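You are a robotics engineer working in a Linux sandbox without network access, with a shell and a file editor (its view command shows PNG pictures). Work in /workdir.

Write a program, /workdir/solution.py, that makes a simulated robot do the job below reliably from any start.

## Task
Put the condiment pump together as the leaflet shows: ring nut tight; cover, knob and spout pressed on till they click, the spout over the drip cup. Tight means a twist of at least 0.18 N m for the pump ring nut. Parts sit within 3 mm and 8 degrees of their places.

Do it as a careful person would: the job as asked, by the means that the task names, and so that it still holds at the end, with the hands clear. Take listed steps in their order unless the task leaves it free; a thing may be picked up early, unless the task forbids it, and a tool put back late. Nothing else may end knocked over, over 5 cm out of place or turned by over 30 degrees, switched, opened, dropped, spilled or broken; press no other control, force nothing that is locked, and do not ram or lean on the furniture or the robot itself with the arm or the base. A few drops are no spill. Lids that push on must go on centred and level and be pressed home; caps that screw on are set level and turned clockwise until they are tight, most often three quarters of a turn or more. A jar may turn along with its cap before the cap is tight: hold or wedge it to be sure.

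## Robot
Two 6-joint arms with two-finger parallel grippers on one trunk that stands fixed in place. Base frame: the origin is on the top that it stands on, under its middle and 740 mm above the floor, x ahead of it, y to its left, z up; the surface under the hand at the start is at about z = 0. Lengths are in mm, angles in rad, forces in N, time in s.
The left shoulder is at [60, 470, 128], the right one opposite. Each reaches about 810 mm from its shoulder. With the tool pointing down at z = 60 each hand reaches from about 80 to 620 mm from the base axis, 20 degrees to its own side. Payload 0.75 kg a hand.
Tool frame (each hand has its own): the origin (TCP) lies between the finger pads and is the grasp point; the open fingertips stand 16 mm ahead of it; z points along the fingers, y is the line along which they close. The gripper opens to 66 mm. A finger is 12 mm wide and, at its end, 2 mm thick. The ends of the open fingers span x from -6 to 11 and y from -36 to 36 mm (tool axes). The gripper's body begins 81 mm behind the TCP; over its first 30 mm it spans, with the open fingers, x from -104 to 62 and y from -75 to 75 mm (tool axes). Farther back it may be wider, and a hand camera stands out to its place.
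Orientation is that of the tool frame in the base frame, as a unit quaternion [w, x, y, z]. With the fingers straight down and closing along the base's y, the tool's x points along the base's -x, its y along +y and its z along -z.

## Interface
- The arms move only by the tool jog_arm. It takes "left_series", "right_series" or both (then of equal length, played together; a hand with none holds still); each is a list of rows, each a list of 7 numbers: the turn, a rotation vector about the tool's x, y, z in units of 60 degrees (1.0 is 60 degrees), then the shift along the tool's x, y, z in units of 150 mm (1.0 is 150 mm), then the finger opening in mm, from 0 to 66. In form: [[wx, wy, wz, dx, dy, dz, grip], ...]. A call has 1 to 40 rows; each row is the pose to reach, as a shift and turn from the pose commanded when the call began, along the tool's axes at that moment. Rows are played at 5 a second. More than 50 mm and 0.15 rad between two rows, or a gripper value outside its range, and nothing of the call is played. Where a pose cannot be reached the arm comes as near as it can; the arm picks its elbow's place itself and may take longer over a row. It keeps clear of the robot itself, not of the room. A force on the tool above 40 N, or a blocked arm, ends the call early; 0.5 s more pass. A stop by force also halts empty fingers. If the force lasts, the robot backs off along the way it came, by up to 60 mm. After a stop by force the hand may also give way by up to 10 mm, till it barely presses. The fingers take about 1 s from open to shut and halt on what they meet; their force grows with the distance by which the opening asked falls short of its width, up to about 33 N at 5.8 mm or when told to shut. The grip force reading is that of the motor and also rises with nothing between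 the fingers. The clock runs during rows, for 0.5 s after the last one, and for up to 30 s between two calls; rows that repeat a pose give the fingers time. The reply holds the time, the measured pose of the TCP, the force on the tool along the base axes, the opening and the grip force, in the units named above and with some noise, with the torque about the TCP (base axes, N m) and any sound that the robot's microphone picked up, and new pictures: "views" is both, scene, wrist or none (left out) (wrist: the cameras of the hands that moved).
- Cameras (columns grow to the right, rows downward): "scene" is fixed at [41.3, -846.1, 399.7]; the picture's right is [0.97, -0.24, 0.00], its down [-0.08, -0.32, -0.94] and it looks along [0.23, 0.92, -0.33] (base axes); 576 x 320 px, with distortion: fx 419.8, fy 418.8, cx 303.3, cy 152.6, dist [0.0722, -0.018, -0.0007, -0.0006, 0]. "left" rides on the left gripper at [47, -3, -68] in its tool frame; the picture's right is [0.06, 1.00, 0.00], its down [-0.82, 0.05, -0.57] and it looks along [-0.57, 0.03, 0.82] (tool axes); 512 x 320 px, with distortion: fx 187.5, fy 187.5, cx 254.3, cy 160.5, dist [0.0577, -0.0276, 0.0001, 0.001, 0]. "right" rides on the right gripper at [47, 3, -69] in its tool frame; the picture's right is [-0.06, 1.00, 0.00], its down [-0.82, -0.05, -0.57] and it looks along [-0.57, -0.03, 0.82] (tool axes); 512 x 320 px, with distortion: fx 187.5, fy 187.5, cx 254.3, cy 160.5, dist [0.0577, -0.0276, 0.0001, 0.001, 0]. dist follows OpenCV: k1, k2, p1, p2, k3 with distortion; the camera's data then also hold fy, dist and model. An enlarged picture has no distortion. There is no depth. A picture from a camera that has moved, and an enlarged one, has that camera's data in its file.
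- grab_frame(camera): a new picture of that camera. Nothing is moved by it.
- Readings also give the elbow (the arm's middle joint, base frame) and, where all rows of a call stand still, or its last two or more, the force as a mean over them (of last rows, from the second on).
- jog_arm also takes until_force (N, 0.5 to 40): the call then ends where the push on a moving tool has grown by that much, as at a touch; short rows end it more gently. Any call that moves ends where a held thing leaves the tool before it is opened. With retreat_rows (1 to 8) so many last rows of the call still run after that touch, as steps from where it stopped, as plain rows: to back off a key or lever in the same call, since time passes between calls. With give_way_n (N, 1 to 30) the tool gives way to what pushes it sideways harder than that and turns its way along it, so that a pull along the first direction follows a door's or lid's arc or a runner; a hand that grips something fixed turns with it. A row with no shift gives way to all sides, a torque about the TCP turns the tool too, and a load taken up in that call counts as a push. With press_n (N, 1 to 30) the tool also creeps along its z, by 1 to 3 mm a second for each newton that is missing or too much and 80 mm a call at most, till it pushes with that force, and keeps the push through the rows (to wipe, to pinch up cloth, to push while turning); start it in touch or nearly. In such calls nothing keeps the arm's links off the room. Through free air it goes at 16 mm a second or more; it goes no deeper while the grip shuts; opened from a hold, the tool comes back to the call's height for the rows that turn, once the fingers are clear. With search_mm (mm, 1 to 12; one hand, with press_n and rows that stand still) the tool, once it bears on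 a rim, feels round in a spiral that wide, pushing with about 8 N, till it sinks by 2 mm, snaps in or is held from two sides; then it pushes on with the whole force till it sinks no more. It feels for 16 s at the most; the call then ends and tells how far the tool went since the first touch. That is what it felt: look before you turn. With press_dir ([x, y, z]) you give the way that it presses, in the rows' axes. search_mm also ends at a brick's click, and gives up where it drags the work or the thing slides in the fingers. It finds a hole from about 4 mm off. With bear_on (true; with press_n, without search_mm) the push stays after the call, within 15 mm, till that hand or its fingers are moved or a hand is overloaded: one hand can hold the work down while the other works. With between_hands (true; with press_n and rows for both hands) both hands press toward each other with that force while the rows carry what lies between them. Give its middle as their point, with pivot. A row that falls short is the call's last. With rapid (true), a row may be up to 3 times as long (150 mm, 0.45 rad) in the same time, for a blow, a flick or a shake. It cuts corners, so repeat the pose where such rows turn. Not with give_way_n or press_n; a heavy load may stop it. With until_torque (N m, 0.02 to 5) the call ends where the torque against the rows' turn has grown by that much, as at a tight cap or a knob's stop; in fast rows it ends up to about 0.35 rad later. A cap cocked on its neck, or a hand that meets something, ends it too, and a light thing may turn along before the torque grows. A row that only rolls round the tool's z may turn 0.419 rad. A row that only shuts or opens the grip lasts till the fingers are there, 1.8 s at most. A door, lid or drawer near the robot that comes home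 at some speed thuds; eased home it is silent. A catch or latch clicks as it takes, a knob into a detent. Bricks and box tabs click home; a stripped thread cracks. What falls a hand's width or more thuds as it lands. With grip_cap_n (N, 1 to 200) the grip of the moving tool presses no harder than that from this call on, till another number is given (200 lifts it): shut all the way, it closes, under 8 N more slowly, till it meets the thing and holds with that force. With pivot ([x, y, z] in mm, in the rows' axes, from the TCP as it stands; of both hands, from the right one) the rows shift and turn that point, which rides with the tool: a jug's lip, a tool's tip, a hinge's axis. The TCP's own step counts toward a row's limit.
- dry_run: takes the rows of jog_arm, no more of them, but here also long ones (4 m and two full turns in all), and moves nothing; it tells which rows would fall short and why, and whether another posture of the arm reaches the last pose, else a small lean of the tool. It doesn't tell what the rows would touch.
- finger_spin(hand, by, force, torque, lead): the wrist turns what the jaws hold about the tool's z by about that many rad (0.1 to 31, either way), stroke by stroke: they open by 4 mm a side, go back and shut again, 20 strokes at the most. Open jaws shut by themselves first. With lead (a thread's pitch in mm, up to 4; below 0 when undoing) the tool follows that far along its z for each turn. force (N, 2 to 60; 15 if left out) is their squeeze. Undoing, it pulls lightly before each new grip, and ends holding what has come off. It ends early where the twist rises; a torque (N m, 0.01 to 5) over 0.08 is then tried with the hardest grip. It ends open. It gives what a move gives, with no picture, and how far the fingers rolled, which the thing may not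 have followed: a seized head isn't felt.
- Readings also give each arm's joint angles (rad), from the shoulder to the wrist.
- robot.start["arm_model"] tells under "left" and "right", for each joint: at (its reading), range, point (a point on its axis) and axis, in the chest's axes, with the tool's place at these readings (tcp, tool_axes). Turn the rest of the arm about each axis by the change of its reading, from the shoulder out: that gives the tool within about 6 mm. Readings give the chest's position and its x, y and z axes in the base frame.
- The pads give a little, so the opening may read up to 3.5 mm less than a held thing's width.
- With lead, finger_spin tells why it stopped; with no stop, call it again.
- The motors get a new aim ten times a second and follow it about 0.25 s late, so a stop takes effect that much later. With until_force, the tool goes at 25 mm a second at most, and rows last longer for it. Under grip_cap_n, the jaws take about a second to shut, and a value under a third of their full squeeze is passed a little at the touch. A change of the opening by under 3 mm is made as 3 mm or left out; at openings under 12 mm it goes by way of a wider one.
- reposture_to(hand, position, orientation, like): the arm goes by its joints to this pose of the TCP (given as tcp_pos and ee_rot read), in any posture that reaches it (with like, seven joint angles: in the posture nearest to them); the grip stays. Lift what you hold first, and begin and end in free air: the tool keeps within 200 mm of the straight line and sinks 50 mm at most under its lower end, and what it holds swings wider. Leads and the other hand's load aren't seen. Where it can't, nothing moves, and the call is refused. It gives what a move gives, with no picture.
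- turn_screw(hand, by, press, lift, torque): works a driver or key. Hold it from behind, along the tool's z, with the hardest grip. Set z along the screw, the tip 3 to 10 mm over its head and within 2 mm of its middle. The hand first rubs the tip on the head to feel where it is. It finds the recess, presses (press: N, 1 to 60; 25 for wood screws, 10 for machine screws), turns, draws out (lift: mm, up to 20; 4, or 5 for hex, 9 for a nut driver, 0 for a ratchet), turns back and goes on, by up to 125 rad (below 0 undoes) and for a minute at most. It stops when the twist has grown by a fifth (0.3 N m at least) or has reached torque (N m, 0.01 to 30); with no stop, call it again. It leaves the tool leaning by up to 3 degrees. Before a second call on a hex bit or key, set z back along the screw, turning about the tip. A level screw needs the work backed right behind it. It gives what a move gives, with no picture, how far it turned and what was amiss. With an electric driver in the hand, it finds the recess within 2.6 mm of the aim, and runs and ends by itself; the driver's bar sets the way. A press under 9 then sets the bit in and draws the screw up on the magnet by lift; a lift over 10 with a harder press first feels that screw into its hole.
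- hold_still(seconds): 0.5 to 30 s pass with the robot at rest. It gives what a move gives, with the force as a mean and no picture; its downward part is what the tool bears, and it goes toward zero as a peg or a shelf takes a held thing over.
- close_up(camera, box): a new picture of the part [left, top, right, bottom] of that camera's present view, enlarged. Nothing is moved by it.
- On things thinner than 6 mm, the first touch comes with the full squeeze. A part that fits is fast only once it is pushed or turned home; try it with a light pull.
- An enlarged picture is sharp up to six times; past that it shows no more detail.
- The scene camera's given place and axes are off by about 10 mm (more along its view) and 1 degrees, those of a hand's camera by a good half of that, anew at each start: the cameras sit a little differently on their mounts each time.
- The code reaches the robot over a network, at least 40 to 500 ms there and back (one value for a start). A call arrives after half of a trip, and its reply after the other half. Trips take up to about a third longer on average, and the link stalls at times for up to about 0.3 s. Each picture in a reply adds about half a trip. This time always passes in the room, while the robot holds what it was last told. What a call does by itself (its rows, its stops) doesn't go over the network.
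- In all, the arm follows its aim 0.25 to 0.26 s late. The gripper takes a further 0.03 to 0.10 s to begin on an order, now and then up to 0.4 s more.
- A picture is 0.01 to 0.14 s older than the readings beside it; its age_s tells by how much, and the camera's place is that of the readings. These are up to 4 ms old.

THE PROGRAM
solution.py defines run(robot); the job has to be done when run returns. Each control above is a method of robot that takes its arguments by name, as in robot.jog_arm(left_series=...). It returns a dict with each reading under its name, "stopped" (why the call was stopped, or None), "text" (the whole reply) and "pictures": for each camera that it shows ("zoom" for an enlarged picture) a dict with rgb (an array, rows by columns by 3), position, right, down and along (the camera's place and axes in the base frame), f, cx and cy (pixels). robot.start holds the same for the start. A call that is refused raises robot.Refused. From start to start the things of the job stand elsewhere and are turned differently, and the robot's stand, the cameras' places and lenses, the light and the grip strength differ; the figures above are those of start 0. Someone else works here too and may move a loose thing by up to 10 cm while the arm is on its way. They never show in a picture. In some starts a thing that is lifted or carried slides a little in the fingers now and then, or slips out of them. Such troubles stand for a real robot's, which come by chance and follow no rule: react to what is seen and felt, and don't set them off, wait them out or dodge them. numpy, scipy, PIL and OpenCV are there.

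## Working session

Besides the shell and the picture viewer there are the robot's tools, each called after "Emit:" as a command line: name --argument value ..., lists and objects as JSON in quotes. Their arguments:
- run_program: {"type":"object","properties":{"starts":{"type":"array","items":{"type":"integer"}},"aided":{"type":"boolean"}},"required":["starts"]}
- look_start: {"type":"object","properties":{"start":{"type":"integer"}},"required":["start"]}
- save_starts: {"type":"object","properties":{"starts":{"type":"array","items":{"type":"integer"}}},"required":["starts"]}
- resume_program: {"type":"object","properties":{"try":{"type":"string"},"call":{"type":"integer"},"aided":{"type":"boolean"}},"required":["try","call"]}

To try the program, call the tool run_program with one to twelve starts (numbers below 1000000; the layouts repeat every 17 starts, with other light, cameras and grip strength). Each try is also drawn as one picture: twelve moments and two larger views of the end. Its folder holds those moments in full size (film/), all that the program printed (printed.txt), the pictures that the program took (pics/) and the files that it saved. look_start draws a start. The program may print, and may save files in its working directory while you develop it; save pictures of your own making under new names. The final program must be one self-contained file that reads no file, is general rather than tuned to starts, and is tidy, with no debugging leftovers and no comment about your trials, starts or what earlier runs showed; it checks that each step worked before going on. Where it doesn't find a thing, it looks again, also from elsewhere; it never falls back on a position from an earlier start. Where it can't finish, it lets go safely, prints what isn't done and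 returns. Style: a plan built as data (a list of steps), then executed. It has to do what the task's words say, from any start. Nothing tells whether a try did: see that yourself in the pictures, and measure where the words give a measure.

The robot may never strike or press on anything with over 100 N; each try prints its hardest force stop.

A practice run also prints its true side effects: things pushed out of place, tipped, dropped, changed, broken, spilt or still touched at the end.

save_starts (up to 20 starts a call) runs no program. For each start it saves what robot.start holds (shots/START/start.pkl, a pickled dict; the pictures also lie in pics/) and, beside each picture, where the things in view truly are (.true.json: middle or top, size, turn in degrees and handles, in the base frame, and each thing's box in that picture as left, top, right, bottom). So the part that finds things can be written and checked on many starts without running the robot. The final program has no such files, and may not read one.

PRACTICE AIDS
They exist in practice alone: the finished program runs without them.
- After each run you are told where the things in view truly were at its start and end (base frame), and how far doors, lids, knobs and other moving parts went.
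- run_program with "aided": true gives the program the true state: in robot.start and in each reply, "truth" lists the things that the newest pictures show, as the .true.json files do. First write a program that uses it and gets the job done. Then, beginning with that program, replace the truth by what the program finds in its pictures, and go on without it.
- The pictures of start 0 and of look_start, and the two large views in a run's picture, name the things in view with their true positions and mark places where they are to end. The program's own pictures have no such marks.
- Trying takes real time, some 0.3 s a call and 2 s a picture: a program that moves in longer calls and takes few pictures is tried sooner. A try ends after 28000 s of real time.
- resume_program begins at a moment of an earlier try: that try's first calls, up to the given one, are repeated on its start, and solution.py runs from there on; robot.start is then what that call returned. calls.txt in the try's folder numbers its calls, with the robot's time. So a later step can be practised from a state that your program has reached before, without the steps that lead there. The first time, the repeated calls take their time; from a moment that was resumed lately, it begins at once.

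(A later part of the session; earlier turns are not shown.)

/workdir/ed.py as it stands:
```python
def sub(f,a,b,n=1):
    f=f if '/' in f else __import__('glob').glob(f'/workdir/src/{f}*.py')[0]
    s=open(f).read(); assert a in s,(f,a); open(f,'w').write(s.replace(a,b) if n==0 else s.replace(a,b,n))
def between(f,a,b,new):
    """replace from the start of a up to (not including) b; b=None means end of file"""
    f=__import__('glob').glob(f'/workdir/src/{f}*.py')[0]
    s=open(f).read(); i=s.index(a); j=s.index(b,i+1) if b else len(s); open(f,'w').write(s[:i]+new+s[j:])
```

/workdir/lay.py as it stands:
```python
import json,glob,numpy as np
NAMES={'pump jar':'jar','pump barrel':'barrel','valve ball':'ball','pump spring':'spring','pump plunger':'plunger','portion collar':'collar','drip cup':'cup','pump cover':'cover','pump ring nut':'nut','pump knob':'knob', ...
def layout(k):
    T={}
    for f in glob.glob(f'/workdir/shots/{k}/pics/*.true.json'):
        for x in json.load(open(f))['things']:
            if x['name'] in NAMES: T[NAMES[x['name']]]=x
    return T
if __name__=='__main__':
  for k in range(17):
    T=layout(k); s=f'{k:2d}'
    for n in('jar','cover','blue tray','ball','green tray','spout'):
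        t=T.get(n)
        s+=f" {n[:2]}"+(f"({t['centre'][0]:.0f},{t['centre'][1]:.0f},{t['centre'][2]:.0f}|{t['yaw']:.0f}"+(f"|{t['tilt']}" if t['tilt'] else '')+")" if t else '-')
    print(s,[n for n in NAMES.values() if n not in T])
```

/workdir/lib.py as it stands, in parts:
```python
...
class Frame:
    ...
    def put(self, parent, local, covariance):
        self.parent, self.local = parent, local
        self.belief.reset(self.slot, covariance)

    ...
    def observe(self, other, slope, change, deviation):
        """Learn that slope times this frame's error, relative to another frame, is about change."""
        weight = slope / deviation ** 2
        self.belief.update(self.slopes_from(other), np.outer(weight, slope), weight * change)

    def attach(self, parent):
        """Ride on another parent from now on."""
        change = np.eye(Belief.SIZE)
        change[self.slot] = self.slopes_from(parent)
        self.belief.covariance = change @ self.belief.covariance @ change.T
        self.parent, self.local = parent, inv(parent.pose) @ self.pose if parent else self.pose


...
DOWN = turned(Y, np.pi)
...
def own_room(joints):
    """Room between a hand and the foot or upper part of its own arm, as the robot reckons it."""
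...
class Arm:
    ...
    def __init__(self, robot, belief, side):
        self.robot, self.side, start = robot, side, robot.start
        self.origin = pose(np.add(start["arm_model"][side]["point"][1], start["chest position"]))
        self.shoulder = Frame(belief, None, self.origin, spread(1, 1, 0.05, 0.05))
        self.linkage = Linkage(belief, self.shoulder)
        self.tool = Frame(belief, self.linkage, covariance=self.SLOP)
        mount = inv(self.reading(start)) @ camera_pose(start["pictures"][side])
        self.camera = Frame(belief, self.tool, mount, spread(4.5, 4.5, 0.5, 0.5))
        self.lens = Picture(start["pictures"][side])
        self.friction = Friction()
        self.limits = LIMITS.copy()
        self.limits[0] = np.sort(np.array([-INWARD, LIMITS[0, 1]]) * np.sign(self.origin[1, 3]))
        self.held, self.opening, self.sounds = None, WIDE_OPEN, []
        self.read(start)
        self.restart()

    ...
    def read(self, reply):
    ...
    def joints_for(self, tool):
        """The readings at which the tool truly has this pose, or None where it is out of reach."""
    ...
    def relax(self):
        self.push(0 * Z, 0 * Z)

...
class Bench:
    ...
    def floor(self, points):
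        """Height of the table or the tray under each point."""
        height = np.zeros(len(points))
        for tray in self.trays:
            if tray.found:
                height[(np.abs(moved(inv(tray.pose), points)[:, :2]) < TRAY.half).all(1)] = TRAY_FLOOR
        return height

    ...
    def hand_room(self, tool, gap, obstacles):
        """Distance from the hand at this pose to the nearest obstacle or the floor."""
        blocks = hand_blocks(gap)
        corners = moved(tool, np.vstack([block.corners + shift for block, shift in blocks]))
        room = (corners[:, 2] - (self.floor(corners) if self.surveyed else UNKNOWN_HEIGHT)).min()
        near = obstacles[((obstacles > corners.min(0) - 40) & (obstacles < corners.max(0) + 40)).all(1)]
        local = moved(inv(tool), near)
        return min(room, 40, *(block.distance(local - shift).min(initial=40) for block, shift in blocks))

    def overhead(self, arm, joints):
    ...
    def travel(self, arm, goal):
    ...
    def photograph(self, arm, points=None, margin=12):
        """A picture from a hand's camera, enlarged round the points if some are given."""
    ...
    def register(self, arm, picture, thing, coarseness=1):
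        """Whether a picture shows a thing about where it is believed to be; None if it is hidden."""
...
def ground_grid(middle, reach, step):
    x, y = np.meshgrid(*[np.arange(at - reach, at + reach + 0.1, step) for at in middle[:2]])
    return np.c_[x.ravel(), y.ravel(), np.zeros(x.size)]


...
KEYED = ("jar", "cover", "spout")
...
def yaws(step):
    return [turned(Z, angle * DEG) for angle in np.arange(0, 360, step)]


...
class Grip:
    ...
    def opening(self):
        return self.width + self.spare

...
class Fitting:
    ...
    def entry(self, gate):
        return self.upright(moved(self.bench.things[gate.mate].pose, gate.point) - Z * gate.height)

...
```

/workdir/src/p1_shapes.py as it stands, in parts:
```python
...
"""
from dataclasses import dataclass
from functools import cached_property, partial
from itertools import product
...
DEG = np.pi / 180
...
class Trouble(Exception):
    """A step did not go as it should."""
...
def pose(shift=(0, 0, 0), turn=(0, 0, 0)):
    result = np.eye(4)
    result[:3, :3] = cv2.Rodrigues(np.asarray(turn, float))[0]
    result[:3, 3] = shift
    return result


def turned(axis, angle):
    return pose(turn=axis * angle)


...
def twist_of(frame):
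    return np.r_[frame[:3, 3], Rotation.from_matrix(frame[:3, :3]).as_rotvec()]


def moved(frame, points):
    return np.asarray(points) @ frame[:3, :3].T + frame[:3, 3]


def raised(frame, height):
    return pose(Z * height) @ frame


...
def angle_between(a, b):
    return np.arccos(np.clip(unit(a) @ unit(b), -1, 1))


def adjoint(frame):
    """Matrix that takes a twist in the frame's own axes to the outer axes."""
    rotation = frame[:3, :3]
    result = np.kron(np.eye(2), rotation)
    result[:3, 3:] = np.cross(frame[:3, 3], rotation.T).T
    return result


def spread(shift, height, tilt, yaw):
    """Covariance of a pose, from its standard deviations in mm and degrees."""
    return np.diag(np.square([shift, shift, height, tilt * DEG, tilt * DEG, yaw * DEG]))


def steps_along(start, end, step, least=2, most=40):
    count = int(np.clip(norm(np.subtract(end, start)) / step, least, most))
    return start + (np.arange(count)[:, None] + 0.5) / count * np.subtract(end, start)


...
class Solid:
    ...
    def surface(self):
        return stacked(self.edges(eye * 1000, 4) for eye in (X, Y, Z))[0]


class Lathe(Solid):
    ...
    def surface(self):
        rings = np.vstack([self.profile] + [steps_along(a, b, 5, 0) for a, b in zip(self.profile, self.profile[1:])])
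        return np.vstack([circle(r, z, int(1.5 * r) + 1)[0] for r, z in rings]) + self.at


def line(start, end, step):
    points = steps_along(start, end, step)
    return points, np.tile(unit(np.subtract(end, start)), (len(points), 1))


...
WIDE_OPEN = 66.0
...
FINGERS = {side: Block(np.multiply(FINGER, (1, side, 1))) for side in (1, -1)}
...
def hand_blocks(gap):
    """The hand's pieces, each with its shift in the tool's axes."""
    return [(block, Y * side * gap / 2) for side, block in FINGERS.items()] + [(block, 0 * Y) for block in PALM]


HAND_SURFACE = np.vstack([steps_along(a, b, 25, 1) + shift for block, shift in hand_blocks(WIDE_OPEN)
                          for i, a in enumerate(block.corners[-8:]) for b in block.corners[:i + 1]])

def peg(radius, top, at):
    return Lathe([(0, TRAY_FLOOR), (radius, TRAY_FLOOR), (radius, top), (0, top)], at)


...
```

```bash
cd /workdir
cp -r src src_bak1
cat > src/p6_grasp.py <<'EOF'


# ---------------------------------------------------------------- choosing a hold

@dataclass(frozen=True)
class Grip:
    """Where a thing is taken: its width and height there, and the spot on the pads.

    The piece that is gripped may stand so far along the thing's x, or lie level along it.
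    """
    width: float
    height: float
    spot: tuple = (2.5, 0, 10)
    along: float = 0
    level: bool = False

    @property
    def point(self):
        return X * self.along + Z * self.height

    def grasp(self, tilt, yaw):
        """The tool's pose in the thing's axes; with a positive tilt the camera is underneath."""
        site = pose(self.point, Y * np.pi / 2 * self.level)
        return site @ turned(Z, yaw * DEG) @ DOWN @ turned(Y, -tilt * DEG) @ pose(np.negative(self.spot))


TIPS = (3.5, 0, 12.5)
GRIPS = {
    "cover": [Grip(37.8, 24)],
    "barrel": [Grip(37, 112.5), Grip(37, 113, TIPS)],
    "ball": [Grip(14, 7, (across, 0, 12.5)) for across in (3.5, 1, 6)],
    "spring": [Grip(19.3, 32)],
    "plunger": [Grip(12, 72)],
    "nut": [Grip(50.5, 14)],
    "collar": [Grip(25, 11), Grip(25, 11, TIPS)],
    "knob": [Grip(39.8, 19)],
    "cup": [Grip(41, 22)],
    "spout": [Grip(18.7, 16), Grip(18.7, 21, TIPS)],
}
HANDLES = {
    "barrel": [Grip(28.8, 55)],
    "spring": [Grip(19.3, 12, TIPS)],
    "plunger": [Grip(20.5, 15, TIPS)],
    "nut": [Grip(50.5, 7)],
    "cup": [Grip(41, 9)],
    "spout": [Grip(9.2, 52.7, TIPS, 36, True), Grip(9.2, 37, TIPS, 55.7)],
}
TILTS = range(-170, 181, 10)
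LIFT, BACK = 55, 45


@dataclass
class Station:
    """A pose at which a thing is taken or let go: the height of its way up, and the spare opening."""
    pose: np.ndarray
    obstacles: np.ndarray
    lift: float = LIFT
    spare: float = 10


@dataclass
class Hold:
    merit: float
    arm: Arm
    grip: Grip
    grasp: np.ndarray


def backed(tool, distance):
    return tool @ pose(-Z * distance)


def suppleness(arm, tools):
    """How well an arm can move among some tool poses; below zero where it can't."""
    postures = []
    for tool in tools:
        postures.append(arm.joints_for(tool))
        if postures[-1] is None or np.abs(postures[-1] - postures[0]).max() > 1.2:
            return -1
    slack = min(min(arm.slack(joints), 0.05 + own_room(joints) / 100) for joints in postures)
    twisted_wrist = 0.5 * abs(postures[0][3]) + 0.2 * abs(postures[0][5])
    return 3 + 8 * min(slack, 0.4) - twisted_wrist if slack > 0.04 else -1


def ease(bench, arm, thing, station, grip, grasp):
    """How well an arm can come to a station and leave it, with the thing and without."""
    tool, gap = station.pose @ grasp, grip.width + station.spare
    supple = suppleness(arm, [tool, raised(tool, station.lift), backed(tool, BACK)]) if tool[2, 2] < -0.15 else -1
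    if supple < 0:
        return -1
    everything = np.vstack([station.obstacles, moved(station.pose, thing.surface)])
    passes = [(backed(tool, distance), everything, distance / 40) for distance in range(0, BACK, 11)]
    passes += [(raised(tool, height), station.obstacles, 1) for height in np.arange(12, station.lift + 1, 14)]
    room = 40
    for passing, obstacles, error in passes:
        room = min(room, bench.hand_room(passing, gap, obstacles) - error)
        if room < 0.5:
            return -1
    return supple + 4 * np.tanh(room / 2.5)


def holds(bench, thing, station, grips, tilts=TILTS):
    """The best hold of each kind at a station; within a kind only a round thing's spin differs."""
    best = {}
    for arm, grip, tilt, yaw in product(bench.arms, grips, tilts, range(0, 360, 15)):
        grasp = grip.grasp(tilt, yaw)
        merit = ease(bench, arm, thing, station, grip, grasp)
        if merit > 0:
            merit -= 0.025 * abs(angle_between((station.pose @ grasp)[:3, 2], -Z) / DEG - 28) + 0.3 * (grip is not grips[0])
            kind = arm, grip, tilt, yaw * (thing.name in KEYED)
            if kind not in best or merit > best[kind].merit:
                best[kind] = Hold(merit, arm, grip, grasp)
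    return best


def best_of(options):
    return max(options, key=lambda option: option.merit, default=None)


def joint_merit(*merits):
    return 0.7 * min(merits) + 0.3 * np.mean(merits)


def direct_hold(takings, leavings):
    """The hold to take a thing with so that the same hand can leave it."""
    return best_of(replace(taking, merit=joint_merit(taking.merit, leavings[kind].merit))
                   for kind, taking in takings.items() if kind in leavings)


def spins(thing):
    return yaws(360 if thing.name in KEYED else 15)


def best_spin(bench, thing, hold, station):
    """How well a held thing can be left at a station, and its turn about its own axis for that."""
    return max(((ease(bench, hold.arm, thing, station, hold.grip, spin @ inv(thing.local)), spin) for spin in spins(thing)),
               key=lambda option: option[0])


# ---------------------------------------------------------------- picking up, putting down

SEIZING = np.diag(np.square([0.7, 1.5, 0.7, 1.5 * DEG, 1.2 * DEG, 1.5 * DEG]))
SLIDING = np.diag(np.square([1, 0.07, 1, 0.1 * DEG, 2 * DEG, 0.1 * DEG]))


def loosen(thing, covariance):
    """Allow for a held thing's having shifted, in the pads' axes; a round thing's own spin doesn't count."""
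    to_own = adjoint(inv(thing.local) @ pose(Grip.spot))
    middle = adjoint(pose(thing.middle))
    kept = middle @ np.diag([1, 1, 1, *[thing.name != "ball"] * 2, thing.name in KEYED]) @ inv(middle) @ to_own
    thing.loosen(kept @ covariance @ kept.T)


def miss(actual, meant):
    """Sideways distance, height and turn of a pose off another."""
    shift = actual[:3, 3] - meant[:3, 3]
    return norm(shift[:2]), shift[2], norm(twist_of(inv(meant) @ actual)[3:])


def sight(bench, arm, thing):
    return bench.register(arm, bench.photograph(arm, thing.cloud), thing)


def seize(bench, thing, hold):
    """Bring a hand to a thing by eye and close it."""
    arm, grip = hold.arm, hold.grip
    arm.grip(grip.width + Station.spare)
    bench.travel(arm, arm.joints_for(backed(thing.pose @ hold.grasp, BACK)))
    if sight(bench, arm, thing) is False:
        raise Trouble(f"the {thing.name} has moved")
    for distance, within in (*[(22, 1.6)] * 3, *[(0, 0.9)] * 4, *[(0, 1.5)] * 4):
        aim = backed(thing.pose @ hold.grasp, distance)
        if norm(aim[:3, 3] - arm.tool.pose[:3, 3]) > within:
            arm.line(aim)
            if sight(bench, arm, thing) is False:
                raise Trouble(f"the {thing.name} has moved")
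    arm.grip(0)
    if not hold_is_on(hold):
        raise Trouble(f"the fingers closed to {arm.gap:.0f} mm on the {thing.name}")


def hold_is_on(hold):
    return -4.5 < hold.arm.gap - hold.grip.width < 2.5


def take_along(bench, thing, hold):
    """From now on a thing rides in a hand, whose pads have put it midway between them."""
    thing.attach(hold.arm.tool)
    hold.arm.held, hold.arm.hold = thing, hold
    loosen(thing, SEIZING)
    middle = moved(thing.local, hold.grip.point)
    thing.observe(thing.parent, np.r_[Y, np.cross(middle, Y)] @ adjoint(thing.local), -middle[1], 0.3)
    sight(bench, hold.arm, thing)


def pick_up(bench, thing, hold, lift=LIFT):
    arm = hold.arm
    seize(bench, thing, hold)
    take_along(bench, thing, hold)
    for height in (12, 18, lift - 30):
        arm.line(raised(arm.tool.pose, height), free=False)
    loosen(thing, SLIDING)
    sight(bench, arm, thing)


def let_go(arm, spare):
    """Open a hand and back it off."""
    arm.relax()
    arm.held = None
    arm.grip(arm.hold.grip.width + spare)
    for distance in (15, BACK - 15):
        arm.line(backed(arm.tool.pose, distance), free=False)


def put_down(bench, arm, station):
    thing = arm.held
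    merit, spin = best_spin(bench, thing, arm.hold, station)
    if merit < 0:
        raise Trouble(f"the {thing.name} can't be put down")
    bench.travel(arm, arm.joints_for(raised(station.pose, LIFT) @ spin @ inv(thing.local)))
    loosen(thing, SLIDING)
    sight(bench, arm, thing)
    for height in (8, 3, -1.5):
        arm.line(raised(station.pose, height) @ spin @ inv(thing.local), 5, False)
    thing.put(None, station.pose, spread(2.5, 0.3, 0.2, 3 if thing.name in KEYED else 0.01))
    let_go(arm, station.spare)


# ---------------------------------------------------------------- passing a thing from one arm to the other

def free_stations(bench, thing):
    """Places where a thing can stand upright, well away from other things and the trays' rims."""
    obstacles = bench.obstacles(thing)
    places = ground_grid((320, 0), 400, 25)
    places = places[(places[:, 0] > 150) & (places[:, 0] < bench.far_edge - 30)]
    places[:, 2] = bench.floor(places)
    room = cKDTree(obstacles[:, :2]).query(places[:, :2])[0] - np.abs(thing.surface[:, :2]).max()
    return [Station(pose(place), obstacles) for place in places[room > 15]]


@dataclass
class Relay:
    """One arm takes a thing and stands it where the other can get it."""
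    merit: float
    hold: Hold
    station: Station


def best_relay(bench, thing, takings, leavings):
    options = []
    for station in free_stations(bench, thing):
        if max(norm(station.pose[:3, 3] - arm.origin[:3, 3]) for arm in bench.arms) < 740:
            there = holds(bench, thing, station, GRIPS[thing.name][:1], (20, 35, 40, 50))
            first, second = direct_hold(takings, there), direct_hold(there, leavings)
            if first and second:
                options.append(Relay(joint_merit(first.merit, second.merit), first, station))
    return best_of(options)


@dataclass
class Meeting:
    """One arm holds a thing up in a pose, and the other takes it there."""
    merit: float
    hold: Hold
    pose: np.ndarray
    taking: Hold


def room_between(thing, giving, grip, grasp):
    """Room between two hands at a thing, as one comes and the other goes."""
    room, gaps = 40, (giving.grip.width + Station.spare, grip.width + Station.spare)
    for going, coming in ((0, 0), (0, 12), (12, 0), (0, 28), (28, 0)):
        tools = backed(giving.grasp, going), backed(grasp, coming)
        for i in (0, 1):
            room = min(room, clearance(tools[i], gaps[i], moved(tools[1 - i], hand_surface(gaps[1 - i], 8))),
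                       clearance(tools[i], gaps[i], thing.surface) + 3)
        if room < 4:
            return -1
    return room


def best_meeting(bench, thing, givings, leavings):
    pairs = []
    for giving in sorted(givings, key=lambda hold: -hold.merit)[:30]:
        others = [hold for hold in leavings.values() if hold.arm is not giving.arm]
        for leaving, spin in product(sorted(others, key=lambda hold: -hold.merit)[:24 // len(spins(thing)[::6])], spins(thing)[::2]):
            room = room_between(thing, giving, leaving.grip, spin @ leaving.grasp)
            if room > 0:
                pairs.append((joint_merit(giving.merit, leaving.merit, 3 + min(room, 12) / 2), giving,
                              replace(leaving, grasp=spin @ leaving.grasp)))
    options = []
    turns = [pose(turn=turn) for turn in Rotation.random(1500, 0).as_rotvec()]
    for merit, *pair in sorted(pairs, key=lambda entry: -entry[0])[:6]:
        for place, turn in product([(300, 0, 300), (360, 0, 300)], turns):
            meeting = pose(place) @ turn @ pose(-thing.middle)
            tools = [meeting @ hold.grasp for hold in pair]
            if max(tool[2, 2] for tool in tools) < 0.2:
                supple = min(suppleness(hold.arm, [tool, backed(tool, BACK)]) for hold, tool in zip(pair, tools))
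                if supple > 0 and all(bench.hand_room(tool, WIDE_OPEN, bench.obstacles(thing)) > 20 for tool in tools):
                    options.append(Meeting(joint_merit(merit, supple + 3), pair[0], meeting, pair[1]))
    return best_of(options)


def hand_over(bench, meeting):
    giver = meeting.hold.arm
    thing = giver.held
    bench.travel(giver, giver.joints_for(meeting.pose @ inv(thing.local)))
    loosen(thing, SLIDING)
    sight(bench, giver, thing)
    seize(bench, thing, meeting.taking)
    thing.attach(meeting.taking.arm.tool)
    meeting.taking.arm.held, meeting.taking.arm.hold = thing, meeting.taking
    let_go(giver, Station.spare)
    take_along(bench, thing, meeting.taking)
    sight(bench, giver, thing)
EOF
cat > /tmp/e.py <<'EOF'
from ed import *
sub('p1','from dataclasses import dataclass','from dataclasses import dataclass, replace')
sub('p1','from functools import cached_property, partial','from functools import cache, cached_property, partial')
between('p1','HAND_SURFACE = ','def peg(','''@cache
def hand_surface(gap=WIDE_OPEN, step=25):
    return np.vstack([steps_along(a, b, step, 1) + shift for block, shift in hand_blocks(gap)
                      for i, a in enumerate(block.corners[-8:]) for b in block.corners[:i + 1]])


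def clearance(tool, gap, points):
    """Distance from a hand to the nearest of some points, up to 40 mm."""
    local = moved(inv(tool), points)
    return min(block.distance(local - shift).min(initial=40) for block, shift in hand_blocks(gap))


''')
for f in('p3','p4'): sub(f,'HAND_SURFACE','hand_surface()',0)
sub('p4','''        local = moved(inv(tool), near)
        return min(room, 40, *(block.distance(local - shift).min(initial=40) for block, shift in blocks))
''','''        return min(room, clearance(tool, gap, near))
''')
sub('p4','''        blocks = hand_blocks(gap)
        corners = moved(tool, np.vstack([block.corners + shift for block, shift in blocks]))''','''        corners = moved(tool, np.vstack([block.corners + shift for block, shift in hand_blocks(gap)]))''')
sub('p3','self.held, self.opening, self.sounds = None, WIDE_OPEN, []','self.held, self.hold, self.opening, self.sounds = None, None, WIDE_OPEN, []')
EOF
python /tmp/e.py; python - <<'EOF'
import re
src=open('/workdir/src/p1_shapes.py').read(); exec(src)
B=FINGERS[1]; print(len(B.corners), len(hand_surface()), len(hand_surface(30,8))); P=hand_surface(30,8); print(P[P[:,2]>-10].round(0).tolist()[:40])
EOF
```

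```text
16 638 2108
[[-14.0, 15.0, -10.0], [-10.0, 15.0, -2.0], [-7.0, 15.0, 5.0], [-4.0, 15.0, 12.0], [-14.0, 25.0, -10.0], [-10.0, 22.0, -2.0], [-7.0, 19.0, 5.0], [-4.0, 16.0, 12.0], [-14.0, 26.0, -10.0], [-10.0, 23.0, -2.0], [-7.0, 21.0, 5.0], [-4.0, 18.0, 12.0], [5.0, 15.0, -5.0], [2.0, 15.0, 4.0], [-1.0, 15.0, 12.0], [5.0, 17.0, -5.0], [2.0, 17.0, 4.0], [-1.0, 17.0, 12.0], [13.0, 15.0, -5.0], [11.0, 15.0, 4.0], [10.0, 15.0, 12.0], [7.0, 25.0, -10.0], [4.0, 22.0, -2.0], [2.0, 19.0, 5.0], [-1.0, 16.0, 12.0], [7.0, 26.0, -10.0], [4.0, 23.0, -2.0], [2.0, 21.0, 5.0], [-1.0, 18.0, 12.0], [13.0, 23.0, -5.0], [11.0, 20.0, 4.0], [10.0, 17.0, 12.0], [13.0, 24.0, -5.0], [11.0, 21.0, 4.0], [10.0, 18.0, 12.0], [-8.0, 15.0, -4.0], [-6.0, 15.0, 4.0], [-3.0, 15.0, 12.0], [-8.0, 17.0, -4.0], [-6.0, 17.0, 4.0]]
```

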